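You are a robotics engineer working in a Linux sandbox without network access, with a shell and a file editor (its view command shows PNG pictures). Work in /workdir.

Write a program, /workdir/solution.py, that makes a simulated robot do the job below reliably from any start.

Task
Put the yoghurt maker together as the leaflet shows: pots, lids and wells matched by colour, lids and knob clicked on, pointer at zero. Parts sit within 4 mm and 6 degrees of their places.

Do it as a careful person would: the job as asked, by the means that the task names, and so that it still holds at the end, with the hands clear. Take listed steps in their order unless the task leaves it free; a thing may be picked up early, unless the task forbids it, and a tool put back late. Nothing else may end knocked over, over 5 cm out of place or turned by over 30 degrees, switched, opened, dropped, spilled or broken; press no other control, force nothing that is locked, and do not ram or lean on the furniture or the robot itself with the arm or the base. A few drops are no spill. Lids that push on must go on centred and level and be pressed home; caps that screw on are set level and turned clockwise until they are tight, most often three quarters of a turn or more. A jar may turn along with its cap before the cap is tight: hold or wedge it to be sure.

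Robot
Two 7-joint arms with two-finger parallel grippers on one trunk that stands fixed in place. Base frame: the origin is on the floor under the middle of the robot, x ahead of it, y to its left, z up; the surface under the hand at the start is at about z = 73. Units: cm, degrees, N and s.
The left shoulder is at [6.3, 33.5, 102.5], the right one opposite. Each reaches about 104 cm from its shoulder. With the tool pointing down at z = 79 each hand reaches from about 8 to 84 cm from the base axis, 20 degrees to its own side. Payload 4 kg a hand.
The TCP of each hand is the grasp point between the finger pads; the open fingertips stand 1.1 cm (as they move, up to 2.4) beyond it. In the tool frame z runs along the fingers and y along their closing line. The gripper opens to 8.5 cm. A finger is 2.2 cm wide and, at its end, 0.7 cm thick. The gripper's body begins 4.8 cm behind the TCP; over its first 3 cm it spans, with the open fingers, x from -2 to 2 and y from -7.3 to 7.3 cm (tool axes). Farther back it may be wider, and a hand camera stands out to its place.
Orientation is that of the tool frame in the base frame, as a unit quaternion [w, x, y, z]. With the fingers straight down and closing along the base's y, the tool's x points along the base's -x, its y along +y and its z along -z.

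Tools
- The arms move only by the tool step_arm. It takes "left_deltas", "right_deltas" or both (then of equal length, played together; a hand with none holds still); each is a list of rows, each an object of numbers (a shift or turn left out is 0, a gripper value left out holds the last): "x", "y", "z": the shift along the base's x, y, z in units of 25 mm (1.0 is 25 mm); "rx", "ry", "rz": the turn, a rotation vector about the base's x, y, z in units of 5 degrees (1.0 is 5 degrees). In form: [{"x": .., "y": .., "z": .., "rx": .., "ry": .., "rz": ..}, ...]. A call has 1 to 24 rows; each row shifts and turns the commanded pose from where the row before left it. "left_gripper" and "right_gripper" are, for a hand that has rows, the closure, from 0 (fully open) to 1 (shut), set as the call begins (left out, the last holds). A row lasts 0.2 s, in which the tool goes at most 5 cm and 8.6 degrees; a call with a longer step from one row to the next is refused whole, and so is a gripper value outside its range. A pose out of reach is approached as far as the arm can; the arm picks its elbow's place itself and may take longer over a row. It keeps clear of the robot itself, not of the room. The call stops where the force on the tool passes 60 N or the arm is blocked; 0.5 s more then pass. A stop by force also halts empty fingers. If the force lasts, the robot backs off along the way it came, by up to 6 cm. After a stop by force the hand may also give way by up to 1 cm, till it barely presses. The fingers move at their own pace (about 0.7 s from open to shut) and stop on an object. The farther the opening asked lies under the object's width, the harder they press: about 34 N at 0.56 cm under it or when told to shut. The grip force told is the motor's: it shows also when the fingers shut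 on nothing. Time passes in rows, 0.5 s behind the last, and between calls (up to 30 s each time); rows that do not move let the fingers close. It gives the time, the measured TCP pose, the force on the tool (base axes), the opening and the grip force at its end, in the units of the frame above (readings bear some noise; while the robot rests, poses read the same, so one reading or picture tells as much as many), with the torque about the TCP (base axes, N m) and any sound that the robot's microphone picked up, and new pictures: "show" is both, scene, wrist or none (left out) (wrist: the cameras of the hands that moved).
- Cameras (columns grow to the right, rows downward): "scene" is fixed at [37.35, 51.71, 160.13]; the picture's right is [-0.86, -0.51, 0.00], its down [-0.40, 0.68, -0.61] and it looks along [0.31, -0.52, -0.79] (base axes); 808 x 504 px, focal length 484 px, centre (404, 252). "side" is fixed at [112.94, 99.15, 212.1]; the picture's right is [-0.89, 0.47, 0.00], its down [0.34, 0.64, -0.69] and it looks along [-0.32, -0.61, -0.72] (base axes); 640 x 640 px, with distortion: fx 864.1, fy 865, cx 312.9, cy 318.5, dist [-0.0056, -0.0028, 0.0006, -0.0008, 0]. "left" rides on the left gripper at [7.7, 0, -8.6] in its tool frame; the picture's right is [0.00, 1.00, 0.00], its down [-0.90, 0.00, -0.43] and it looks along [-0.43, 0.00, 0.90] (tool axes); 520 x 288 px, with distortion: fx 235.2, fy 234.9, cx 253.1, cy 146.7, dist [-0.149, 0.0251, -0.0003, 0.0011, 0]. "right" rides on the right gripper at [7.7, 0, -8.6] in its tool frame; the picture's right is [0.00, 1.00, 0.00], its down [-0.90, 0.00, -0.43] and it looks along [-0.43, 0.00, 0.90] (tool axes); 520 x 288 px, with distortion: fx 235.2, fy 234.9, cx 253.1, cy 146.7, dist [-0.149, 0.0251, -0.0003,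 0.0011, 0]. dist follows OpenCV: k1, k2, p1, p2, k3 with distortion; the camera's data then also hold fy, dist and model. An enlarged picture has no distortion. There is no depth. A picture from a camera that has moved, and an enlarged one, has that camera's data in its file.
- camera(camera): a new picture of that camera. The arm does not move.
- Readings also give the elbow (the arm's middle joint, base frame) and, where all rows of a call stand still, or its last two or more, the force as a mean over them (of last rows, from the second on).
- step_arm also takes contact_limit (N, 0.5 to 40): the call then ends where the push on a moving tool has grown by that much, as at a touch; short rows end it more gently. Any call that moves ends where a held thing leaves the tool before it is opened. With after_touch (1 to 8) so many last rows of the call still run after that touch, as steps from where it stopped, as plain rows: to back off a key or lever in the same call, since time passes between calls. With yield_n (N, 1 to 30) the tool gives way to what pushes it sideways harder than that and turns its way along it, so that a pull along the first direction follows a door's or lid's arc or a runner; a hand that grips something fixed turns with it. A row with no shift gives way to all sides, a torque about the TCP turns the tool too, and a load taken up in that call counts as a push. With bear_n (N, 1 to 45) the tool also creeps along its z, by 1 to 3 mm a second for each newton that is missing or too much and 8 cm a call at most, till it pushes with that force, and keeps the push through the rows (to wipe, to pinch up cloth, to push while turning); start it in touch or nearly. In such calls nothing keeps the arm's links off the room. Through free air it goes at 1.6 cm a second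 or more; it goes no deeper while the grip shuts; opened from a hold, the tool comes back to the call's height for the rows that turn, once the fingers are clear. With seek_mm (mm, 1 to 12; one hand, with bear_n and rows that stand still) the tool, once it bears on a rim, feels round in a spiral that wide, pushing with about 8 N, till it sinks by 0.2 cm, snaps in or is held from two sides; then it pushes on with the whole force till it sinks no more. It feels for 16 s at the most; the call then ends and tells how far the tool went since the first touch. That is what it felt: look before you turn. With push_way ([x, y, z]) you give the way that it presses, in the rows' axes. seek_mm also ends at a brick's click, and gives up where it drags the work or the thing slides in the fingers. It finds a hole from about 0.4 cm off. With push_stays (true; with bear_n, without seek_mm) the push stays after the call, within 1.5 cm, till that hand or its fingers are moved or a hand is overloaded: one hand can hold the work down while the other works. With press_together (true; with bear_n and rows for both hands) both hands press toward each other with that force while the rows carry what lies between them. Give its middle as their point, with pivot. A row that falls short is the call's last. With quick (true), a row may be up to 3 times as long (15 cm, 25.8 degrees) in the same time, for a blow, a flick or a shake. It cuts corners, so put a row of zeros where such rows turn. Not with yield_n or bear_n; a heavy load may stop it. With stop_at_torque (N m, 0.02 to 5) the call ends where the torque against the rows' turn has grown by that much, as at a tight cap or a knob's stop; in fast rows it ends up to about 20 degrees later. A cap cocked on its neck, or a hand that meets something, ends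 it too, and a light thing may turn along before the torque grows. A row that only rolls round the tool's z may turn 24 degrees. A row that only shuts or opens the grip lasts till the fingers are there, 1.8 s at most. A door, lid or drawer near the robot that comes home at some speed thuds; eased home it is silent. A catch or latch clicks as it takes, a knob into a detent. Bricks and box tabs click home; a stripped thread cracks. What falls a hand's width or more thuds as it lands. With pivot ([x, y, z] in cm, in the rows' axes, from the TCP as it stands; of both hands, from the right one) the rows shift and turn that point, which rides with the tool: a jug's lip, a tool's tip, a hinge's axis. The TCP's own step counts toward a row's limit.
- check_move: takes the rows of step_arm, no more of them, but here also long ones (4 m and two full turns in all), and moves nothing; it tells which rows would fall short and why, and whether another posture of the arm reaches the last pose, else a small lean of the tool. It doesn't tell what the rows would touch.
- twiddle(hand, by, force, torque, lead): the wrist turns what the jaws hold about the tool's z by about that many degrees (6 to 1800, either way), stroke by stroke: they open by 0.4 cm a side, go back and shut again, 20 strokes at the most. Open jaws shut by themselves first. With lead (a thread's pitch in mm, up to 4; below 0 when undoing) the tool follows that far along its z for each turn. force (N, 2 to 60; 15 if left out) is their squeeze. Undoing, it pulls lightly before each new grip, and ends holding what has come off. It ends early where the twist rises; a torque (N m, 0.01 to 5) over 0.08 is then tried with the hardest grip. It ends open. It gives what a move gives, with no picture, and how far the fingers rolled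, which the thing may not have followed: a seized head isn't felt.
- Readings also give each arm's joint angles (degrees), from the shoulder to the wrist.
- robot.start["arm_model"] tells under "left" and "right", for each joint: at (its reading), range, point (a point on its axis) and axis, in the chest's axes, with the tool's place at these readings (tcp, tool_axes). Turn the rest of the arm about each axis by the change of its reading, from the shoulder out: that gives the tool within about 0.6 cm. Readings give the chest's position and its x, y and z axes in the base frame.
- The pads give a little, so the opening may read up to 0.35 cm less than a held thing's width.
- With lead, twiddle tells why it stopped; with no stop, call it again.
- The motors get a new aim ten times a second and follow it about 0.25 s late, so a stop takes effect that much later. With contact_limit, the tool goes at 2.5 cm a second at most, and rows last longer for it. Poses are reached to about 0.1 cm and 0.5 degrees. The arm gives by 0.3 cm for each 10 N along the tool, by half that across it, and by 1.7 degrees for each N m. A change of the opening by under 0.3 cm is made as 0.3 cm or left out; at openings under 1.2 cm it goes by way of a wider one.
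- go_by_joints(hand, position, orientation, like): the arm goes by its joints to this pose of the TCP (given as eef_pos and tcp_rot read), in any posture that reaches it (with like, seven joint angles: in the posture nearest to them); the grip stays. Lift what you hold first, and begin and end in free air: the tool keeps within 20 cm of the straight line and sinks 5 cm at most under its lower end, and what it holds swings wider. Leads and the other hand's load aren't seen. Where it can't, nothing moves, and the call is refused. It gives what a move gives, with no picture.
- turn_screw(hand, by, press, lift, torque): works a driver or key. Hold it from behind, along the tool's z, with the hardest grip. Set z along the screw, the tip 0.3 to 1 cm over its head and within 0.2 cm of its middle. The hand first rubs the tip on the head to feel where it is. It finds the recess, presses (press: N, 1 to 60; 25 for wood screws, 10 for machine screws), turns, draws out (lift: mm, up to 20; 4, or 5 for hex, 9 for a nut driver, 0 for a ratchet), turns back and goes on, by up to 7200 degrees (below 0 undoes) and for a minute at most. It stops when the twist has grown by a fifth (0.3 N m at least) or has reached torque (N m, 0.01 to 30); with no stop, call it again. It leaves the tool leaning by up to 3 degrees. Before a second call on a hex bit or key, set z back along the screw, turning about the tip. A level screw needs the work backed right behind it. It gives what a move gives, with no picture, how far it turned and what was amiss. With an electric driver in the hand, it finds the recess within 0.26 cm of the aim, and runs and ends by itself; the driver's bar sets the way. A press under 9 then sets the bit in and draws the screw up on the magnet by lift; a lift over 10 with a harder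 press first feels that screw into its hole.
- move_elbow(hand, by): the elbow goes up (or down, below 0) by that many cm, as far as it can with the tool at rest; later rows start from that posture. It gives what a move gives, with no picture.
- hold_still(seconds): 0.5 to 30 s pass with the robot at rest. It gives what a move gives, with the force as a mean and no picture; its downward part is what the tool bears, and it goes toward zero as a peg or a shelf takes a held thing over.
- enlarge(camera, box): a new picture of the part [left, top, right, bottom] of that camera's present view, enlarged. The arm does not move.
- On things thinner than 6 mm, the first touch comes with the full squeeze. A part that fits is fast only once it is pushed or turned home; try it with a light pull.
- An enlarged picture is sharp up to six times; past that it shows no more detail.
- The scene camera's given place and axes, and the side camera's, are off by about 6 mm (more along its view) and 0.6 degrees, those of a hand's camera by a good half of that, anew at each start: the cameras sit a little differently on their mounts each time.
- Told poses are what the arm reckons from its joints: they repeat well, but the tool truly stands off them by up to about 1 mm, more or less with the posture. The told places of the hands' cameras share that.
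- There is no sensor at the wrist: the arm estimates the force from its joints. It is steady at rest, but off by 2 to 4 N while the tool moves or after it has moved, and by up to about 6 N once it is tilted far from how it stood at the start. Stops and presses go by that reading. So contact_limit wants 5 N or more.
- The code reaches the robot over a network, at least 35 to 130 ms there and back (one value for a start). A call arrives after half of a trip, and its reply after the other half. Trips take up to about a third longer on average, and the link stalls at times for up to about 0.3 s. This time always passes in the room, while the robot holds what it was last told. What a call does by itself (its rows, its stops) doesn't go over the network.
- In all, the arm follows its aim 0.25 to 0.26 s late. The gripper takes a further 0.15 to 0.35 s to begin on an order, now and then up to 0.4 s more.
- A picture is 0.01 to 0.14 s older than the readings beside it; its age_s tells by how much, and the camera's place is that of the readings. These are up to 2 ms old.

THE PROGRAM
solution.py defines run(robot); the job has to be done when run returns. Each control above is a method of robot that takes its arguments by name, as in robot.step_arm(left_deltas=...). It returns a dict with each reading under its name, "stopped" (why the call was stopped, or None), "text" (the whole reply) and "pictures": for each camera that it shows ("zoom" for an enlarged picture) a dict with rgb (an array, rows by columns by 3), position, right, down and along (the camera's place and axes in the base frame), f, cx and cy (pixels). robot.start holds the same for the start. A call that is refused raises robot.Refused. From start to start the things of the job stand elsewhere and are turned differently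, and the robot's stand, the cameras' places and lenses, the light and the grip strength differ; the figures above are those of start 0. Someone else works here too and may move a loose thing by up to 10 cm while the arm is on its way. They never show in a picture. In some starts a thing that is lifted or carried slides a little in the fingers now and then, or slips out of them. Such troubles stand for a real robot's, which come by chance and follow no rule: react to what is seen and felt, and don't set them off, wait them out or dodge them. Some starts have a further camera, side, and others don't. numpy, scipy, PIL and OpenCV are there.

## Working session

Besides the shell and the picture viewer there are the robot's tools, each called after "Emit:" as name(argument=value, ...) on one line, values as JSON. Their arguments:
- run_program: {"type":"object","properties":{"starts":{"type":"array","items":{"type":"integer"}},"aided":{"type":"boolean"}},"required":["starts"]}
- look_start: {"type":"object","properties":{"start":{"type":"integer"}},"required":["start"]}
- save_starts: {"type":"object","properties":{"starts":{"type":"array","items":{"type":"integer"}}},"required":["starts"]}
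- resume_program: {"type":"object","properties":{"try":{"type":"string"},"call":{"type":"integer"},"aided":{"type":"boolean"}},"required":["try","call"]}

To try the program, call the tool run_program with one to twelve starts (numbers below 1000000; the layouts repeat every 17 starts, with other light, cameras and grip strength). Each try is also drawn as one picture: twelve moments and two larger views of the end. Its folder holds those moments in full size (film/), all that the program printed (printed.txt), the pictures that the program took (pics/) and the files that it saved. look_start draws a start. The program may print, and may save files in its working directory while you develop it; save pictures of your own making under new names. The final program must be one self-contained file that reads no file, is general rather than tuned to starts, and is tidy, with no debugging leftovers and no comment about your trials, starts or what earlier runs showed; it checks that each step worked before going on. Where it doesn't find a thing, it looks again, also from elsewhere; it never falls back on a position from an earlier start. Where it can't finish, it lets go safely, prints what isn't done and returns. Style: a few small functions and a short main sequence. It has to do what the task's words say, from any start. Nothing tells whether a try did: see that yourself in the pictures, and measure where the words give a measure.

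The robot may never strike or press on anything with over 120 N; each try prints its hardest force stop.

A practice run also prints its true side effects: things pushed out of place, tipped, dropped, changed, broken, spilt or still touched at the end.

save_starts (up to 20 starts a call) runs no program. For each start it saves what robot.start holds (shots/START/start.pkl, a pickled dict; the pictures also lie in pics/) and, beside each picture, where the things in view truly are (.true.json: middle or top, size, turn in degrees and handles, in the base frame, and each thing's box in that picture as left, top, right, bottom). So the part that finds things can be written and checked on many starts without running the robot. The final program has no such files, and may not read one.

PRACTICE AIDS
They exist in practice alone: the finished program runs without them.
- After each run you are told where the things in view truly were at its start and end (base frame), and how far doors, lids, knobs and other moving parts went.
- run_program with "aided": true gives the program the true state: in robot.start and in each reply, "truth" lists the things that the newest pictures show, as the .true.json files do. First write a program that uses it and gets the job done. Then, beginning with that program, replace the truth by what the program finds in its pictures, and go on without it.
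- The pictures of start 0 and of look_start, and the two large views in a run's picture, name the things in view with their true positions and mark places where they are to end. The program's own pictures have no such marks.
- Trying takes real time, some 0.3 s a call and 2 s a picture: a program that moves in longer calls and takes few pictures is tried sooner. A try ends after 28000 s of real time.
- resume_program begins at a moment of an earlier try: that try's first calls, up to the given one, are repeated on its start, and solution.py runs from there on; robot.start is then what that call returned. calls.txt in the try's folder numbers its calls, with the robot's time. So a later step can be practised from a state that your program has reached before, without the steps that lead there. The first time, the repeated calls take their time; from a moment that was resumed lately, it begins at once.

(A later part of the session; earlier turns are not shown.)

```bash
cd /workdir && cat src/a_head.py src/b_see.py
```

```text
"""Puts the yoghurt maker together: pots and lids row by row, then the timer knob, then the clear cover.

Lengths are cm and angles degrees. A pose is a 4 x 4 matrix in the robot's base frame. A part's own z runs from its
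foot to its top, and the knob's own x runs along its pointer. The maker's own frame lies in the middle of its tray.
"""
import collections
import contextlib
import itertools

import cv2
import numpy as np
from scipy import ndimage, spatial
from scipy.spatial.transform import Rotation

UP = np.array([0.0, 0.0, 1.0])
FLIP = np.diag([1.0, -1, -1, 1])
TABLE, BOARD, TRAY, CLEAR = 73.0, 74.5, 79.0, 86.5
# In the maker's own frame: its board, deck and tray as boxes, the table's near edge, the wall and the leaflet's foot.
BLOCKS = np.array([[(-19.9, -43, -20), (13.1, 43, BOARD - TRAY)], [(-14.1, -13.3, -20), (9.5, 13.3, -1.9)],
                   [(-8.2, -12, -20), (8.2, 12, 0)]])
EDGE, WALL, LEAFLET = -24.0, -63.0, (15.0, -11.0)
WELLS = {'green': (3.9, -8, 0), 'yellow': (3.9, 0, 0), 'red': (3.9, 8, 0),
         'purple': (-3.9, -8, 0), 'orange': (-3.9, 0, 0), 'blue': (-3.9, 8, 0)}
WELL_RIM, SHAFT = 3.15, (-11.5, -7.5, 0)
# The range of hues and the least saturation.
PAINTS = {'red': (-15, 17, .45), 'orange': (17, 34, .54), 'yellow': (35, 66, .4),
          'green': (66, 135, .27), 'blue': (195, 252, .24), 'purple': (258, 345, .22)}


class Setback(Exception):
    """A step didn't work out; the part is to be looked for and tried again."""


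# ---------------------------------------------------------------- geometry

def unit(v):
    return v / np.maximum(np.linalg.norm(v, axis=-1, keepdims=True), 1e-9)


def angle(a, b):
    return np.degrees(np.arccos(np.clip(np.sum(unit(a) * unit(b), -1), -1, 1)))


def heading(degrees):
    a = np.radians(degrees)
    return np.stack([np.cos(a), np.sin(a), 0 * a], -1)


def bearing(v):
    return np.degrees(np.arctan2(v[..., 1], v[..., 0]))


def wrap(degrees):
    return (degrees + 180) % 360 - 180


def turn(degrees):
    return Rotation.from_rotvec(degrees, degrees=True).as_matrix()


def swing(a, b):
    """The least rotation that takes direction a to direction b."""
    return turn(unit(np.cross(a, b) + [1e-8, 0, 0]) * angle(a, b))


def pose(position=(0, 0, 0), axes=np.eye(3)):
    T = np.eye(4)
    T[:3, :3], T[:3, 3] = axes, position
    return T


def apply(T, points):
    return points @ T[:3, :3].T + T[:3, 3]


def local(T, points):
    return (points - T[:3, 3]) @ T[:3, :3]


def raised(T, height):
    return pose(height * UP) @ T


def spin(degrees):
    return pose(axes=turn(degrees * UP))


def spins(step):
    return np.array([spin(degrees) for degrees in range(0, 360, step)])


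def lattice(*axes):
    return np.stack(np.meshgrid(*axes, indexing='ij'), -1).reshape(-1, len(axes))


def box_distance(points, box):
    beyond = np.abs(points - box.mean(0)) - (box[1] - box[0]) / 2
    return np.linalg.norm(np.maximum(beyond, 0), axis=-1)


def score(candidate):
    return candidate[0]


def finger_reach(width):
    """How far the fingertips stand beyond the TCP."""
    return np.interp(width, [3, 5.7, 7.5, 8.5], [2.4, 1.95, 1.5, 1.1])


def hand_boxes(width):
    """The hand as boxes (two opposite corners each) in the tool frame; the first six are the fingers."""
    tip, gap = finger_reach(width), width / 2
    finger = [((-1.1, gap, tip - .7), (1.1, gap + .7, tip)), ((-1.1, gap, tip - 4), (1.1, gap + 1.35, tip - .7)),
              ((-1.5, gap, -9.4), (1.5, gap + 3.2, tip - 4.2))]
    body = [((-2, -7, -9.4), (2, 7, -7)), ((-2, -4.3, -10), (2, 4.3, -4.8)), ((-3.6, -3.6, -32), (3.6, 3.6, -10)),
            ((-5.5, -1.5, -12), (-3, 1.5, -8.5)), ((3.5, -1.4, -12.5), (9.8, 1.4, -8.5)),
            ((3.5, -5, -16.6), (7.7, 5, -14))]
    return np.array([np.array(box) * [1, side, 1] for box in finger for side in (1, -1)] + body)


# ---------------------------------------------------------------- seeing

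# What a fit may change: each row is a shift and a turn in the thing's own axes.
FREE = np.eye(6)
FLAT, AXIAL, SHIFTS, TURNS = FREE[[0, 1, 5]], FREE[:5], FREE[:3], FREE[3:]
GRID = lattice(np.arange(20, 95, .5), np.arange(-75, 75, .5), [0]).reshape(150, 300, 3)


def likeness(rgb, paint):
    """How much each pixel looks like the paint; 'any' keeps all three colours, for edges of any kind."""
    hue, saturation, value = cv2.split(cv2.cvtColor(rgb, cv2.COLOR_RGB2HSV))
    if paint in PAINTS:
        first, last, least = PAINTS[paint]
        glare = np.clip((value - .8) / .15, 0, 1)  # overexposure yellows and pales a colour
        inside = (last - first) / 2 - np.abs(wrap(hue - 7 * glare - (first + last) / 2))
        return np.clip(.5 + inside / 4, 0, 1) * np.clip(.5 + (saturation * (1 + .4 * glare) - least) / .14, 0, 1)
    if paint == 'slate':
        blueness = (rgb[..., 2] - rgb[..., :2].max(2)) / (value + .1)
        return np.clip([.4 + 8 * blueness, (.55 - saturation) * 10, (.85 - value) * 5], 0, 1).prod(0)
    gain = max(5, 1.8 / (rgb.mean() + .02))
    return {'white': gain * rgb.min(2), 'dark': 1 - rgb.min(2), 'any': gain * rgb}[paint]


class View:
    """A picture of a hand camera, with the place that it was taken from."""

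    def __init__(self, arm, picture):
        self.arm, self.picture, self.maps = arm, picture, {}
        axes = np.stack([picture[key] for key in ('right', 'down', 'along')], 1)
        self.told = pose(picture['position'], Rotation.from_matrix(axes).as_matrix())
        fingers = np.zeros(picture['rgb'].shape[:2], np.uint8)
        for box in hand_boxes(arm.width)[:6]:
            corners = self.project(apply(arm.pose, lattice(*box.T)))
            cv2.fillConvexPoly(fingers, cv2.convexHull(np.clip(corners, -5000, 5000).astype(np.int32)), 1)
        self.hidden = cv2.dilate(fingers, np.ones((7, 7))) > 0

    @property
    def pose(self):
        return self.told @ self.arm.mount

    def project(self, points):
        p, seen = self.picture, local(self.pose, points)
        x, y = np.moveaxis(seen[..., :2] / np.maximum(seen[..., 2:], .1), -1, 0)
        k1, k2, p1, p2, k3 = p.get('dist', np.zeros(5))
        r2 = x * x + y * y
        scale = 1 + r2 * (k1 + r2 * (k2 + r2 * k3))
        x, y = x * scale + 2 * p1 * x * y + p2 * (r2 + 2 * x * x), y * scale + p1 * (r2 + 2 * y * y) + 2 * p2 * x * y
        return np.stack([p['f'] * x + p['cx'], p.get('fy', p['f']) * y + p['cy']], -1) - .5

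    def sample(self, paint, points):
        """The likeness to the paint at these points; nan where they are out of sight."""
        key = (paint, *self.arm.white)
        if key not in self.maps:
            rgb = cv2.GaussianBlur((self.picture['rgb'] / 255 / self.arm.white).astype(np.float32), (0, 0), .7)
            self.maps[key] = likeness(rgb, paint).astype(np.float32)
            self.maps[key][self.hidden] = np.nan
        shape = points.shape[:-1] + self.maps[key].shape[2:]
        if not len(points):
            return np.zeros(shape)
        at = self.project(points).astype(np.float32).reshape(len(points), -1, 2)
        return cv2.remap(self.maps[key], at, None, cv2.INTER_LINEAR, borderValue=(np.nan,) * 3).reshape(shape)


def mean_seen(values, axis=0, doubt=.5):
    return np.nansum(values, axis) / (np.isfinite(values).sum(axis) + doubt)


def pixel_size(views, T):
    return np.median([np.linalg.norm(view.pose[:3, 3] - T[:3, 3]) / view.picture['f'] for view in views])


def overhead(views, paint, z):
    """The paint as if seen from above on a plane at this height."""
    return mean_seen(np.array([view.sample(paint, GRID + z * UP) for view in views]))


def across(T, eye, points, tangents, outward):
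    """Outline points given in a thing's own frame, and their outward normals as seen from the eye."""
    normals = unit(np.cross(tangents, points - local(T, eye)))
    return apply(T, points), normals * np.sign(np.sum(normals * outward, 1))[:, None] @ T[:3, :3].T


def rings(radius, centres):
    """The outline of level rings, as a function of the pose and the eye; a radius below 0 makes it face inward."""
    radial = np.tile(heading(np.arange(0, 360, 15.0)), (len(centres), 1))
    points = np.repeat(centres, 24, 0) + radius * radial
    return lambda T, eye: across(T, eye, points, np.cross(UP, radial), radial)


def find_edges(view, paint, points, normals, reach):
    """Looks across the expected outline; gives the points in sight, how far off the edge lies and how clear it is."""
    offsets = np.linspace(-1.5, 1.5, 31) * reach
    profile = view.sample(paint, points[:, None] + offsets[:, None] * normals[:, None])
    step = np.array([1, 2, 3, 3, 2, 0, -2, -3, -3, -2, -1]) / 11
    drop = ndimage.correlate1d(profile, step, axis=1, mode='nearest')
    drop = np.linalg.norm(drop, axis=2) if drop.ndim > 2 else drop
    seen, drop = np.isfinite(drop[:, 15]), np.nan_to_num(drop)
    best = 5 + np.argmax((drop * (1 - .4 * (offsets / reach) ** 2))[:, 5:-5], 1)
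    before, peak, after = (drop[np.arange(len(best)), best + k] for k in (-1, 0, 1))
    shift = np.clip((after - before) / np.maximum(4 * peak - 2 * before - 2 * after, 1e-6), -.5, .5)
    return points[seen], normals[seen], (offsets[best] + shift * reach / 10)[seen], np.clip(peak, 0, 1)[seen]


def nudge(T, step):
    """The pose shifted and turned (by radians) in its own axes."""
    return T @ pose(step[:3], Rotation.from_rotvec(step[3:]).as_matrix())


def slopes(T, points, normals):
    normals = normals @ T[:3, :3]
    return np.hstack([normals, np.cross(local(T, points), normals)])


def basis_in(T, shifts, turns=()):
    """A basis for fit from directions in the base frame."""
    return np.array([[*way @ T[:3, :3], 0, 0, 0] for way in shifts] + [[0, 0, 0, *way @ T[:3, :3]] for way in turns])


def fit(T, outline, paint, views, reaches, basis, calibrate=False):
    """Moves a pose within the basis till its outline lies on the pictures' edges; gives the match (0 to 1) and it."""
    for reach in reaches:
        found = []
        for view in views:
            points, normals, offset, clear = find_edges(view, paint, *outline(T, view.pose[:3, 3]), reach)
            rows = np.hstack([slopes(T, points, normals) @ basis.T, -calibrate * slopes(view.pose, points, normals)])
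            found.append((rows, offset, clear))
        rows, offset, clear = map(np.concatenate, zip(*found))
        if len(rows) < 12:
            return 0.0, T
        step = np.zeros(rows.shape[1])
        for scale in (1, .5, .3, .3):
            weighted = rows.T * (clear / (1 + ((offset - rows @ step) / (scale * reach)) ** 2)) ** 2
            step = np.linalg.solve(weighted @ rows + .1 * np.eye(len(step)), weighted @ offset)
        T = nudge(T, step[:-6] @ basis)
        views[0].arm.mount = nudge(views[0].arm.mount, step[-6:])
    return float(np.mean(clear * (np.abs(offset - rows @ step) < reach / 2))), T


def fit_wells(maker, views, calibrate=False):
    outline = rings(WELL_RIM, list(WELLS.values()))
    return fit(maker, outline, 'dark', views, (1, .8, .6, .4, .3, .2, .2, .2), FLAT, calibrate)


def find_maker(views):
    """Searches the pictures for the six coloured wells; gives the maker's pose."""
    ring = np.abs(np.hypot(*np.mgrid[-9:10, -9:10]) / 2 - 2.75) < .5
    kernel = ring / ring.sum() - ~ring / (~ring).sum()
    ringed = {paint: np.maximum(cv2.filter2D(overhead(views, paint, TRAY), -1, kernel), 0) ** .5 for paint in WELLS}
    best = (0, 0, 0)
    for yaw in range(-180, 180, 4):
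        match = np.mean([np.roll(ringed[paint], np.round(-2 * turn(yaw * UP) @ well)[:2].astype(int), (0, 1))
                         for paint, well in WELLS.items()], 0)
        best = max(best, (match.max(), match.argmax(), yaw))
    if best[0] < .2:
        raise Setback('the maker is not in sight')
    return fit_wells(pose(GRID.reshape(-1, 3)[best[1]] + TRAY * UP) @ spin(best[2]), views)[1]


def calibrate(arm, maker, views):
    """Learns from the tray how the arm's camera sits and tints; gives the maker's pose."""
    match, maker = fit_wells(maker, views, calibrate=True)
    if match < .06:
        arm.mount = np.eye(4)
        raise Setback('the wells are not clearly seen')
    blank = apply(maker, lattice([-.5, 0, .5], np.arange(-10, 10.1, .5), [0]))
    colours = np.vstack([cv2.remap(view.picture['rgb'], view.project(blank).astype(np.float32)[None], None, 1)[0]
                         for view in views])
    colours = colours[(colours.min(1) > 60) & (colours.max(1) < 250)]
    if len(colours) > 30:
        arm.white = np.median(colours / colours.mean(1, keepdims=True), 0)
    return maker
```

```bash
cd /workdir && cat src/c_parts.py
```

```text
# ---------------------------------------------------------------- the parts

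class Part:
    """A round part: pose is where it was last seen, seat is its place in the maker's frame."""
    radius = half = foot = bevel = shoulder = 0  # half its height, and how far under its middle it stands
    symmetry, snaps, hollow = 15, False, False
    vividness = .5  # how much its paint counts beside its edges when it is looked for
    leeway, slack = .55, .9  # how far aside it may be seen when seated, and how far above its seat it may be felt

    def __init__(self, paint, seat, under=None):
        self.paint, self.seat, self.under, self.opening = paint, seat, under, 2 * self.radius + 1.4
        self.name = (paint + ' ') * (paint in PAINTS) + type(self).__name__.lower()
        self.pose, self.misses, self.clicked, self.done = None, [], False, False

    def lose(self, reason):
        """Notes that the part isn't where it was thought to be."""
        self.misses.append(self.pose[:3, 3])
        self.pose = None
        raise Setback(reason)

    def lowest(self, centre, axis):
        return centre[..., 2] - self.half * np.abs(axis[..., 2]) - self.radius * np.hypot(axis[..., 0], axis[..., 1])

    def distance(self, points):
        """How far the points are from the part and from the room under it."""
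        points = local(self.pose, np.maximum(points, [-np.inf, -np.inf, self.pose[2, 3]]))
        aside, along = np.hypot(points[..., 0], points[..., 1]) - self.radius, np.abs(points[..., 2]) - self.half
        return np.hypot(np.maximum(aside, 0), np.maximum(along, 0))

    def clashes(self, T, other):
        """Whether this pose would put the part into the room that the other one takes."""
        if other.pose is None or other is self.under:
            return False
        x, y, z = (T - other.pose)[:3, 3]
        return np.hypot(x, y) < .7 * (self.radius + other.radius) and abs(z) < .9 * (self.half + other.half)

    def grip(self, slant):
        """The tool's pose in the part's frame, with the fingers closing along y and slanting from the part's axis."""
        axes = turn([0, slant, 0]) @ FLIP[:3, :3]
        sin, end = np.sin(np.radians(slant)), 1 if abs(slant) < 100 else -1
        if self.hollow:
            level, aside, beyond = 1.4, 0, 1.8
        elif abs(sin) > .8:
            level, aside, beyond = 0, 0, 1.0
        else:
            aside, beyond = np.clip(1.4 * sin, -.7, .7), 0
            level = .3 - self.half + (1.1 - abs(aside)) * abs(sin)
        return pose(end * level * UP - axes @ [end * aside, 0, finger_reach(2 * self.radius) - beyond], axes)

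    def outline(self, T, eye, painted=False):
        """The edges that the eye sees, or only those where the paint ends."""
        radial, spot = heading(np.arange(0, 360, 7.5)), local(T, eye)
        near, pieces = radial @ spot > self.radius, []
        for end in (1, -1):
            facing, mouth = end * spot[2] > self.half, painted and self.hollow and end > 0
            arc = radial[near if mouth or not facing else ~near | (not painted)]
            points = arc * (self.radius - self.bevel) + end * self.half * UP
            pieces.append((points, np.cross(UP, arc), 0 * arc + UP if mouth else arc))
        if self.hollow and not painted:
            arc = radial[near]
            pieces.append((arc * (self.radius - self.bevel / 2) + self.shoulder * UP, np.cross(UP, arc), arc))
        if near.any():
            aside = np.degrees(np.arccos(self.radius / np.hypot(*spot[:2])))
            levels = np.tile(np.linspace(-.85, .85, int(5 * self.half)) * self.half, 2)[:, None]
            sides = np.repeat(heading(bearing(spot) + np.array([aside, -aside])), len(levels) // 2, 0)
            radii = self.radius - self.bevel * (levels > self.shoulder)
            pieces.append((sides * radii + levels * UP, 0 * sides + UP, sides))
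        return across(T, eye, *map(np.vstack, zip(*pieces)))

    def overlap(self, centres, axes, views):
        """For each centre and axis: how well the part's painted shape covers that paint in the pictures, 0 to 1."""
        window = lattice(*[np.linspace(-1.7, 1.7, 16) * self.radius] * 2, [0])
        both, either = np.zeros((len(centres), len(axes))), 20
        for view in views:
            facing = swing(UP, view.pose[:3, 3] - centres.mean(0))
            paint = view.sample(self.paint, centres[:, None] + window @ facing.T)
            tilted = axes @ facing
            way, cos = heading(bearing(tilted)), tilted[:, 2:]
            along, aside, end = way @ window.T, np.cross(UP, way) @ window.T, self.half * np.sqrt(np.abs(1 - cos ** 2))
            bulge = np.sqrt(np.maximum(self.radius ** 2 - aside ** 2, 0))
            shape = (bulge > 0) & (np.abs(along) < end + np.abs(cos) * bulge)
            if self.hollow:
                shape &= np.abs(along - end) > cos * bulge
            shape, seen, paint = shape.T.astype(np.float32), np.isfinite(paint), np.nan_to_num(paint)
            both, either = both + paint @ shape, either + paint @ (1 - shape) + seen @ shape
        return both / either

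    def fit_edges(self, T, views, basis):
        reaches = np.maximum([.5, .4, .3, .25, .2, .15, .15], 2.5 * pixel_size(views, T))
        return fit(T, self.outline, 'any', views, reaches, basis)

    def refine(self, T, views, basis=AXIAL):
        """Fits the outline, first to the paint and then to any edge; gives a score from 0 to 1 and the pose."""
        _, T = fit(T, lambda T, eye: self.outline(T, eye, True), self.paint, views,
                   np.array([.4, .3, .25, .2]) * self.radius, basis if self.paint in PAINTS else basis[:3])
        match, T = self.fit_edges(T, views, basis)
        return match * self.overlap(T[None, :3, 3], T[None, :3, 2], views).item() ** self.vividness, T

    def search(self, views, region):
        """The poses in which the part may lie within this region of the grid, each with its score."""
        seen = overhead(views, self.paint, BOARD + self.half)
        patch = ndimage.gaussian_filter(seen, 1.2 * self.radius) - ndimage.gaussian_filter(seen, 4 * self.radius)
        peaks = (patch == ndimage.maximum_filter(patch, 9)) & (patch > .02) & region
        return self.search_near(views, GRID[peaks][np.argsort(-patch[peaks])[:6]])

    def search_near(self, views, spots):
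        around = heading(np.arange(0, 360, 30))
        axes = unit(np.vstack([UP, -UP, around, around[::2] + 2 * UP, around[1::2] + .8 * UP]))
        shifts, guesses = lattice(*[np.linspace(-1, 1, 7) * self.radius] * 2, np.arange(TABLE + .7, 84, .75)), []
        for spot in spots:
            centres = spot * [1, 1, 0] + shifts
            near = [view for view in views if np.isfinite(view.sample(self.paint, centres[::20])).any()]
            scores = self.overlap(centres, axes, near) * (self.lowest(centres[:, None], axes) > TABLE - .5)
            for rank, axis in enumerate([0, *np.argsort(-scores.max(0))[:6]] if near else []):
                T = pose(centres[scores[:, axis].argmax()], swing(UP, axes[axis]))
                guesses.append((scores[:, axis].max() - .04 * rank, T, near))
        return [self.refine(T, near) for _, T, near in sorted(guesses, key=score, reverse=True)[:8]]

    def measure(self, views):
        """The score and the exact pose from close pictures of the place where the part was seen."""
        match, T = self.refine(self.pose, views)
        match, T = max([(match + .03, T), *self.search_near(views, [self.pose[:3, 3]])], key=score)
        if self.hollow:
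            match, T = max((match, T), self.refine(T @ FLIP, views), key=score)
        elif T[2, 2] < 0:
            T = T @ FLIP
        if angle(T[:3, 2], UP) < 10:
            T = self.refine(pose(T[:3, 3], swing(T[:3, 2], UP) @ T[:3, :3]), views, SHIFTS)[1]
            for level in (TABLE, BOARD):
                if -.95 < T[2, 3] - self.foot - level < .4:
                    T[2, 3] = level + self.foot
        return match, T


class Pot(Part):
    radius, half, foot, bevel, shoulder, hollow = 2.63, 3.4, 3.4, .23, 2.15, True

    def fit_edges(self, T, views, basis):
        """Where the mouth is in sight, the inner edge of its white rim is the surest guide."""
        found = [super().fit_edges(T, views, basis)]
        if pixel_size(views, T) < .08 and all(angle(local(T, view.pose[:3, 3]), UP) < 55 for view in views):
            rim = rings(-2.21, [self.half * UP])
            found.append(fit(T, rim, 'white', views, (1, .7, .5, .3, .2, .15, .15), basis))
        return max(found, key=score)


class Cap(Part):
    """A flat part that clicks on; only its faces tell which way up it is."""
    snaps = True

    def measure(self, views):
        match, T = super().measure(views)
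        return match, max(self.face(T, views), self.face(T @ FLIP, views), key=score)[1]


class Lid(Cap):
    radius, half, foot, slack, vividness = 2.85, .7, .7, .55, 1

    def face(self, T, views):
        """How clearly the hollow shows at the foot, and the pose."""
        views = [view for view in views if angle(local(T, view.pose[:3, 3]), -UP) < 76]
        if not views:
            return .1, T
        spokes = heading(np.arange(0, 360, 10.0))[:, None] * np.linspace(1.2, 2.55, 14)[:, None] - self.half * UP
        light = np.array([view.sample('any', apply(T, spokes)).sum(-1) for view in views])
        steps = np.nan_to_num(np.abs(light[..., 2:] - light[..., :-2]) / mean_seen(light, None))
        return np.median(steps.max(-1)), T


class Knob(Cap):
    radius, half, foot, slack, symmetry = 1.5, .9, .9, .4, 360

    def face(self, T, views):
        """How clearly the white pointer shows on the top, and the pose spun till its x runs along the pointer."""
        def light(T, points):
            return np.array([view.sample('white', apply(T, points + (self.half + .05) * UP)) / 5 for view in views])

        views = [view for view in views if angle(local(T, view.pose[:3, 3]), UP) < 76]
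        if not views:
            return .13, T
        along, aside = np.linspace(.35, 1.15, 9), np.linspace(-.45, .45, 31)
        spokes = mean_seen(light(T, heading(np.arange(0, 360, 3.0))[:, None] * along[:, None]), (0, 2), 1e-3)
        T = T @ spin(3 * ndimage.uniform_filter1d(spokes, 7, mode='wrap').argmax())
        bar = np.nan_to_num(light(T, lattice(along, aside, [0]))).reshape(-1, 9, 31)
        bar = np.maximum(bar - (np.median(bar, 2, keepdims=True) + bar.max(2, keepdims=True)) / 2, 1e-6)
        slope = np.polyfit(along, np.mean(bar @ aside / bar.sum(2), 0), 1)[0]
        return spokes.max() - np.median(spokes), T @ spin(np.degrees(np.arctan(slope)))


class Cover(Part):
    """The clear cover counts as its white handle, with the shell hanging under it."""
    radius, half, foot, symmetry, leeway = 1.6, .8, 9.6, 180, .3
    shell = np.array([[-8.75, -12.65, -9.6], [8.75, 12.65, -1.1]])

    def lowest(self, centre, axis):
        return centre[..., 2] - self.foot - 1

    def distance(self, points):
        return np.minimum(super().distance(points), box_distance(local(self.pose, points), self.shell))

    def shell_outline(self, T, eye):
        corners = np.array([(1, 1), (-1, 1), (-1, -1), (1, -1)]) * (self.shell[1, :2] - .1)
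        sides = np.roll(corners, -1, 0) - corners
        ring = (corners + np.linspace(.15, .85, 16)[:, None, None] * sides).reshape(-1, 2)
        points = np.vstack([np.c_[ring, np.full(64, z)] for z in self.shell[:, 2] - [.2, .65]])
        return across(T, eye, points, np.tile(np.c_[sides, np.zeros(4)], (32, 1)), points * [1, 1, 0])

    def refine(self, T, views, basis=SHIFTS):
        white, T = fit(T, rings(self.radius, [self.half * UP]), self.paint, views, (1, .8, .6, .4, .3), basis)
        match, T = self.fit_edges(T, views, basis)
        return np.sqrt(white * match), T

    def align(self, match, T, views):
        """Turns the pose about the handle till the shell's edges match; the score drops where they don't."""
        guesses = [fit(T @ spin(yaw), self.shell_outline, 'any', views, (.8, .4), FREE[5:]) for yaw in range(0, 180, 8)]
        edges, T = max(guesses, key=score)
        return match * min(3.5 * edges, 1), fit(T, self.shell_outline, 'any', views, (.8, .6, .4, .3, .3), TURNS)[1]

    def search(self, views, region):
        """Looks for white discs that the pictures show in the same place."""
        radius, levels = np.hypot(*np.mgrid[-5:6, -5:6]) / 2, np.arange(TABLE + self.foot + .4, 91, .7)
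        disc, ring, contrast = np.uint8(radius < 1.1), np.uint8(np.abs(radius - 2.4) < .3), []
        for z in levels:
            lights = [view.sample(self.paint, GRID + z * UP) for view in views]
            contrasts = [cv2.erode(np.nan_to_num(light, nan=9), disc) - cv2.dilate(np.nan_to_num(light), ring)
                         + 0 * light for light in lights]
            contrast.append(mean_seen(np.clip(contrasts, 0, .7), doubt=1.5) * region)
        contrast, centres = np.array(contrast), np.array([GRID + (z - self.half) * UP for z in levels])
        peaks = (contrast == ndimage.maximum_filter(contrast, (3, 7, 7))) & (contrast > .02)
        found = [self.refine(pose(centre), views) for centre in centres[peaks][np.argsort(-contrast[peaks])[:25]]]
        distinct = {tuple(T[:3, 3] // 4): (match, T) for match, T in sorted(found, key=score)}
        return [self.align(match, T, views) for match, T in sorted(distinct.values(), key=score)[-3:]]

    def measure(self, views):
        match, T = self.align(*self.refine(self.pose, views), views)
        near = np.linalg.norm((GRID - self.pose[:3, 3])[..., :2], axis=-1) < 12
        match, T = max([(match + .05, T), *self.search(views, near)], key=score)
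        if angle(T[:3, 2], UP) < 2.5:
            T = pose(T[:3, 3], swing(T[:3, 2], UP) @ T[:3, :3])
        return match, self.refine(T, views)[1]


def leaflet_order():
    parts = []
    for row in (list(WELLS)[:3], list(WELLS)[3:]):
        pots = [Pot(paint, pose(WELLS[paint] + 1.5 * UP)) for paint in row]
        parts += pots + [Lid(pot.paint, raised(pot.seat, 3), under=pot) for pot in pots]
    return parts + [Knob('slate', pose(SHAFT - .9 * UP) @ spin(90)), Cover('white', pose(7.7 * UP))]
```

```bash
cd /workdir && cat src/d_arm.py src/e_plan.py
```

```text
# ---------------------------------------------------------------- moving

def frame(lean, yaw):
    """Tool axes with the fingers down and the camera toward yaw, then leant by a level vector of degrees."""
    return turn(np.cross(lean, UP)) @ turn(yaw * UP) @ FLIP[:3, :3]


def lean_and_yaw(T):
    lean = unit(T[:3, 2] * [1, 1, 0]) * angle(T[:3, 2], -UP)
    return lean, bearing(turn(np.cross(UP, lean)) @ T[:3, 0])


class Arm:
    """One arm with its camera; part is what it holds, and held is that part's pose in the tool frame."""

    def __init__(self, robot, name):
        self.robot, self.name = robot, name
        model = robot.start['arm_model'][name]
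        joints = np.array([*model['point'], model['tcp']])
        self.shoulder = robot.start['chest position'] + joints[1]
        self.links = np.linalg.norm(np.diff(joints[1::2], axis=0), axis=1)
        self.roll_sign = np.sign(np.dot(model['axis'][6], joints[6] - joints[7]))
        self.home = pose((45, 1.25 * self.shoulder[1], 103), frame(0 * UP, 0))
        self.mount, self.white, self.part, self.held, self.clicked = np.eye(4), np.ones(3), None, None, False
        self.read(robot.start)
        self.first_pose, self.first_view = self.pose, View(self, robot.start['pictures'][name])

    def read(self, reply):
        axes = Rotation.from_quat(np.roll(reply[self.name + '_tcp_rot'], -1)).as_matrix()
        self.pose, self.width = pose(reply[self.name + '_eef_pos'], axes), reply[self.name + '_grip_width']
        self.joints, self.elbow = reply[self.name + '_joint angles'], reply[self.name + '_elbow'] - self.shoulder
        heard = ' '.join(line for line in reply['text'].splitlines() if line.startswith('heard'))
        if 'snap' in heard or 'pop' in heard:
            self.clicked = heard.rfind('snap') > heard.rfind('pop')

    def step(self, rows=({},), **options):
        """One call of step_arm; gives why it stopped, or None."""
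        reply = self.robot.step_arm(**{self.name + '_deltas': list(rows)}, **options)
        self.read(reply)
        if self.part and self.width < 2 * self.part.radius - .8:
            self.part.pose = self.part = None
            raise Setback('it slipped out of the fingers')
        return reply['stopped']

    def grip(self, opening):
        self.part = None
        self.step(**{self.name + '_gripper': float(np.clip(1 - opening / 8.5, 0, 1))})

    def press(self, force, rows=[{}] * 5, **options):
        self.step(rows, bear_n=force, push_way=[0, 0, -1], **options)

    def wrist(self, tools):
        return tools[..., :3, 3] - self.links[2] * tools[..., :3, 2] - self.shoulder

    def move(self, goal, stride=4.5, **options):
        """Goes straight to the goal, rolling the way round that the last joint allows; tells if it was stopped."""
        (lean, yaw), (goal_lean, goal_yaw) = lean_and_yaw(self.pose), lean_and_yaw(goal)
        now, neutral = bearing(self.wrist(self.pose)) + self.roll_sign * self.joints[6], bearing(self.wrist(goal))
        yaw, goal_yaw = now + wrap(yaw - now), neutral + wrap(goal_yaw - neutral)
        shift, swung = (goal - self.pose)[:3, 3], np.linalg.norm(goal_lean - lean) + abs(goal_yaw - yaw)
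        count = 1 + int(max(np.linalg.norm(shift) / stride, swung / 8))
        path = list(map(frame, np.linspace(lean, goal_lean, count + 1), np.linspace(yaw, goal_yaw, count + 1)))
        turns = [Rotation.from_matrix(b @ a.T).as_rotvec(degrees=True) / 5 for a, b in zip(path, path[1:])]
        rows = [dict(zip(('x', 'y', 'z', 'rx', 'ry', 'rz'), np.r_[shift / count / 2.5, t].tolist())) for t in turns]
        return any(self.step((rows + [{}])[first:first + 24], **options) for first in range(0, count, 24))

    def miss(self, goal):
        """How far the tool is from the goal, with 6 degrees counting as 1 cm."""
        gap = np.linalg.inv(goal) @ self.pose
        return max(np.linalg.norm(gap[:3, 3]), np.degrees(Rotation.from_matrix(gap[:3, :3]).magnitude()) / 6)

    def settle(self, goal, within=.1):
        for _ in range(3):
            if self.miss(goal) > within and self.move(goal):
                raise Setback(f'the {self.name} arm was stopped')
        if self.miss(goal) > within + .5:
            raise Setback(f'the {self.name} arm fell short')

    def lower(self, goal, stride=.5):
        """Goes slowly to the goal; tells whether it touched something on the way."""
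        return self.move(goal, stride, contact_limit=8)

    def aloft(self, T):
        """The pose raised till the hand and its load pass over everything on the table."""
        lowest = apply(T, np.vstack([lattice(*box.T) for box in hand_boxes(0)]))[:, 2].min()
        if self.part:
            load = T @ self.held
            lowest = min(lowest, self.part.lowest(load[:3, 3], load[:3, 2]))
        return raised(T, max(CLEAR - lowest, 0))

    def rise(self):
        if self.miss(self.aloft(self.pose)) > .5:
            self.move(self.aloft(self.pose), stride=2.5)

    def travel(self, goal, within=1.0):
        """Rises, then goes over everything to the place above the goal, and brings a sagging elbow up again."""
        self.rise()
        self.settle(self.aloft(goal), within)
        if abs(self.elbow @ unit(np.cross(UP, self.wrist(self.pose)))) > 8:
            self.read(self.robot.move_elbow(hand=self.name, by=20))

    def unwind(self):
        """Goes home by the joints if the wrist has flipped over."""
        if self.joints[5] < 0 or abs(self.joints[4]) > 110:
            self.move(raised(self.pose, 8))
            quaternion = np.roll(Rotation.from_matrix(self.home[:3, :3]).as_quat(), 1)
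            self.read(self.robot.go_by_joints(hand=self.name, position=self.home[:3, 3].tolist(),
                                              orientation=quaternion.tolist(), like=[0, 15, 0, 90, 0, 75, 0]))

    def look(self, target=None, size=0):
        """A picture of the hand's camera; with a target, enlarged to this many cm around it."""
        if target is None:
            return View(self, self.robot.camera(camera=self.name)['pictures'][self.name])
        lens, target = self.first_view, apply(self.first_pose, local(self.pose, target))
        half = lens.picture['f'] * size / local(lens.pose, target)[2]
        limit = np.array(lens.picture['rgb'].shape[1::-1])
        centre = np.clip(lens.project(target), 0, limit)
        box = np.r_[np.maximum(centre - half, 0), np.minimum(centre + half, limit)]
        return View(self, self.robot.enlarge(camera=self.name, box=box.tolist())['pictures']['zoom'])

    def strain(self, tools, maker):
        """A cost for how awkward each tool pose is with the elbow up; infinite where the arm can't take it."""
        wrist, (upper, fore, _), (_, y, z) = self.wrist(tools), self.links, tools[:, :3, :3].transpose(2, 0, 1)
        near, way = np.linalg.norm(wrist, axis=1, keepdims=True), unit(wrist)
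        far = np.maximum(near[:, 0], np.linalg.norm(wrist + np.maximum(CLEAR + 4 - tools[:, 2, 3:], 0) * UP, axis=1))
        along = (upper ** 2 - fore ** 2 + near ** 2) / (2 * near)
        elbow = way * along + unit(UP - way * way[:, 2:]) * np.sqrt(np.maximum(upper ** 2 - along ** 2, 0))
        forearm, outward = wrist - elbow, np.sum(elbow * unit(wrist * [1, 1, 0]), 1)
        dip, lean = 90 - angle(z, np.cross(np.cross(UP, wrist), forearm)), angle(z, -UP)
        elbow_room, wrist_room = local(maker, self.shoulder + np.array([elbow, wrist]))[..., 1] - WALL
        hand, other_hand = np.array([tools[:, :2, 3], (self.shoulder + wrist)[:, :2]]), self.home[:2, 3] * [1, -1]
        excess = np.array([(far - upper - fore + 13) / 11.5, (42 - near[:, 0]) / 12, (10 - outward) / 10,
                           (angle(forearm, z) - 90) / 24, (40 - dip) / 25, angle(np.cross(z, forearm), y) / 155,
                           (22 - hand[1, :, 0]) / 10, (18 - elbow_room) / 10, (18 - wrist_room) / 12,
                           (32 - np.linalg.norm(hand - other_hand, axis=2).min(0)) / 12])
        cost = 5 * np.sum(np.maximum(excess, 0) ** 3, 0) + (lean / 25) ** 2
        return np.where((excess.max(0) < 1) & (lean < 62), cost, np.inf)


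# ---------------------------------------------------------------- planning

def hand_points(shut, opened):
    """Points on the hand's surface, with the fingers at both of these widths."""
    boxes, points = [*hand_boxes(shut)[:2], *hand_boxes(opened)], []
    for box, spacing in zip(boxes, [.8] * 4 + [1.2] * 2 + [2.2] * 9):
        inside = lattice(*[np.linspace(a, b, 2 + int(abs(b - a) / spacing)) for a, b in box.T])
        points.append(inside[np.isclose(inside[:, None], box).any((1, 2))])
    return np.vstack(points)


def square_up(T, closing):
    """The part's pose spun about its axis till its y runs along this closing line."""
    return T @ spin(bearing(closing @ T[:3, :3]) - 90)


def cheapest(plans, trouble):
    """The plan with the least cost, which comes first in each."""
    if not np.isfinite(min(map(score, plans), default=np.inf)):
        raise Setback(trouble)
    return min(plans, key=score)[1:]


class Bench:
    """What is known of the table; doubt grows with each setback and varies the plans."""

    def __init__(self, robot):
        self.arms, self.parts = [Arm(robot, 'right'), Arm(robot, 'left')], leaflet_order()
        self.maker, self.busy, self.doubt, self.random = None, None, 0, np.random.default_rng(0)

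    def use(self, arm):
        """Gets the other arm out of this one's way."""
        for other in self.arms:
            if other is not arm and other.miss(other.home) > 3:
                other.travel(other.home, 3)
        self.busy = arm

    def gaps(self, points, but):
        """How far the points are from the table, the wall, the leaflet, the maker and each part but one."""
        around = local(self.maker, points)
        x, y, z = np.moveaxis(around, -1, 0)
        leaflet = np.maximum(.9 * (LEAFLET[0] + .5 * (z + TRAY - TABLE) - x), LEAFLET[1] - y)
        low, high = points.reshape(-1, 3).min(0) - 18, points.reshape(-1, 3).max(0) + 18
        others = [part for part in self.parts if part is not but and part.pose is not None
                  and np.all((low < part.pose[:3, 3]) & (part.pose[:3, 3] < high))]
        return np.array([points[..., 2] - TABLE, y - WALL, np.maximum(leaflet, .5 + leaflet / 8),
                         *[box_distance(around, block) for block in BLOCKS],
                         *[part.distance(points) for part in others]])

    def room(self, points, but):
        """How far the points are from whatever stands on the table, and from its near edge."""
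        gaps = np.delete(self.gaps(points, but), [0, 3], 0)
        return np.minimum(gaps.min(0), local(self.maker, points)[..., 0] - EDGE)

    def cost(self, arm, tools, part, gripping=True):
        """A cost for each tool pose, from the arm's strain and the hand's clearance; infinite where it can't be."""
        cost = arm.strain(tools, self.maker) + 1.5 * (arm is not self.busy)
        cost += self.random.uniform(0, self.doubt, len(tools))
        within = np.isfinite(cost)
        if within.any():
            points = hand_points(2 * part.radius * gripping, part.opening * gripping)
            points = points @ tools[within, :3, :3].transpose(0, 2, 1) + tools[within, None, :3, 3]
            gaps = self.gaps(points, part).min(2)
            cost[within] += np.where(gaps.min(0) > .1, 8 * np.exp(-gaps / .35).sum(0), np.inf)
        return cost

    def seats(self, part):
        """The poses in which the part is rightly seated."""
        return self.maker @ part.seat @ spins(part.symmetry)

    def misfit(self, part):
        """Whether the part was seen on its seat, and by how many degrees it is turned from its place."""
        gaps = np.linalg.inv(self.seats(part)) @ part.pose
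        (x, y, z), twist = gaps[0, :3, 3], min(bearing(gaps[:, :3, 0]), key=abs) * (part.symmetry > 15)
        if part.clicked:
            return np.linalg.norm([x, y, z]) < 1.5, twist
        level = angle(gaps[0, :3, 2], UP) < (22 if part.snaps else 6)  # a press levels a cocked lid
        return np.hypot(x, y) < part.leeway and abs(z) < .65 and level, twist

    def free_spots(self, part, size):
        """Some flat spots with this much room around them, and their costs."""
        spots = lattice(np.arange(-16, 24, 2.0), np.arange(WALL + 10, -WALL - 8, 2.0), [BOARD - TRAY])
        on_board = box_distance(spots, BLOCKS[0] + [(4, 4, 0), (-4, -4, 0)]) == 0
        flat = on_board | (box_distance(spots, BLOCKS[0]) > size)
        spots = apply(self.maker, spots - (BOARD - TABLE) * ~on_board[:, None] * UP)[flat]
        room = self.room(spots + 2 * UP, part) - size
        costs = 4 / (1 + np.abs(room)) + .04 * np.linalg.norm(spots - self.maker[:3, 3], axis=1)
        spread = []
        for cost, spot in sorted(zip(costs[room > .5], spots[room > .5]), key=score):
            if all(np.linalg.norm(spot - other) > 5 for _, other in spread):
                spread.append((cost, spot))
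        return spread[:30]

    def rests(self, part):
        """Poses in which the part can be set down, upright or lying handy for the next grip, and their costs."""
        spots = list(itertools.product(self.free_spots(part, 15.5 if isinstance(part, Cover) else 4), spins(30)))
        poses = np.array([pose(spot) @ yaw for (_, spot), yaw in spots]).reshape(-1, 4, 4)
        costs, upright = np.array([cost for (cost, _), _ in spots]), raised(poses, part.foot)
        if isinstance(part, Cover):
            return upright, costs
        lying = raised(poses, part.radius) @ pose(axes=turn([0, 90, 0]))
        handy = np.min([self.cost(arm, lying @ part.grip(-45) @ roll, part)
                        for arm, roll in itertools.product(self.arms, spins(180))], 0)
        lying_costs = costs + 22 + np.minimum(handy, 30)
        return np.vstack([upright, lying, lying @ spin(180)]), np.r_[costs, lying_costs, lying_costs]

    def plan_grip(self, part, goal):
        """The arm and the tool pose to pick the part with, and whether that grip can take it to the goal too."""
        level = square_up(part.pose, np.cross(UP, part.pose[:3, 2]) + [0, 1e-6, 0])
        turns, picks, plans = np.linalg.inv(part.pose) @ level @ spins(15), [], []
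        for arm, slant in itertools.product(self.arms, range(-150, 151, 10)):
            grips = turns @ part.grip(slant)
            tools = part.pose @ grips
            fair = (np.abs(tools[:, 2, 1]) < .06) & (tools[:, 2, 2] < -.55)
            costs = np.full(len(tools), np.inf)
            costs[fair] = self.cost(arm, tools[fair], part)
            if np.isfinite(costs).any():
                picks.append((costs.min(), arm, slant, tools[costs.argmin()]))
            if np.isfinite(costs).any() and abs(slant) <= 50:
                seating = self.cost(arm, goal @ grips, part) + (slant / 15) ** 2
                costs += np.tile(seating.reshape(-1, part.symmetry // 15).min(0), 360 // part.symmetry)
                plans.append((costs.min(), arm, tools[costs.argmin()], True))
        detour = 20 if angle(part.pose[:3, 2], UP) < 10 else 6
        rests, rest_costs = self.rests(part)
        for cost, arm, slant, tool in sorted(picks, key=score):
            if len(rests) and cost + detour + 5 < min(map(score, plans), default=np.inf):
                resting = self.cost(arm, rests @ part.grip(slant), part) + rest_costs
                plans.append((cost + detour + resting.min(), arm, tool, False))
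        return cheapest(plans, 'the fingers find no room around it')

    def plan_place(self, arm, poses, costs=0):
        """The tool pose that puts the held part into the one of these poses that suits the arm best."""
        tools = poses @ np.linalg.inv(arm.held)
        costs = costs + self.cost(arm, tools, arm.part)
        return cheapest(list(zip(costs, tools)), 'the hand finds no room to put it')[0]

    def plan_touch(self, part, spot):
        """The arm and the tool pose that set the shut fingertips on this spot of the part."""
        plans = []
        for arm, slant in itertools.product(self.arms, (0, -15, 15, -30, 30)):
            axes = turn([0, slant, 0]) @ FLIP[:3, :3]
            tools = pose(spot) @ spins(30) @ pose(-axes @ [np.sign(slant), 0, finger_reach(0)], axes)
            costs = self.cost(arm, tools, part, gripping=False) + abs(slant) / 3
            plans.append((costs.min(), arm, tools[costs.argmin()]))
        return cheapest(plans, 'the fingertips do not get at it')

    def plan_looks(self, part):
        """An arm and two tool poses that see the part from different sides."""
        centre, distance, plans = part.pose[:3, 3], 24 if isinstance(part, Cover) else 16, []
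        for arm in self.arms:
            out = bearing(centre - arm.shoulder)
            leans = lattice(np.arange(-20, 56, 7.5), np.arange(-30, 31, 7.5), [0]) @ turn(out * UP).T
            tools = np.array([arm.aloft(pose(centre - distance * R[:, 2], R)) for R in (frame(v, out) for v in leans)])
            costs = .5 * self.cost(arm, tools, part) + .5 * (arm is not self.busy)
            rays = unit((tools @ np.linalg.inv(arm.first_pose) @ arm.first_view.pose)[:, :3, 3] - centre)
            one, two = rays[:, None], rays[None]
            pairs = costs[:, None] + costs + ((angle(one, two) - 50) / 6) ** 2 + (angle(one + two, UP) / 10) ** 2
            pairs -= 10 * np.abs((one - two) @ (part.pose[:3, 2] * [1, 1, 0]))
            plans.append((pairs.min(), arm, tools[list(np.unravel_index(pairs.argmin(), pairs.shape))]))
        return cheapest(plans, 'it is out of reach')
```

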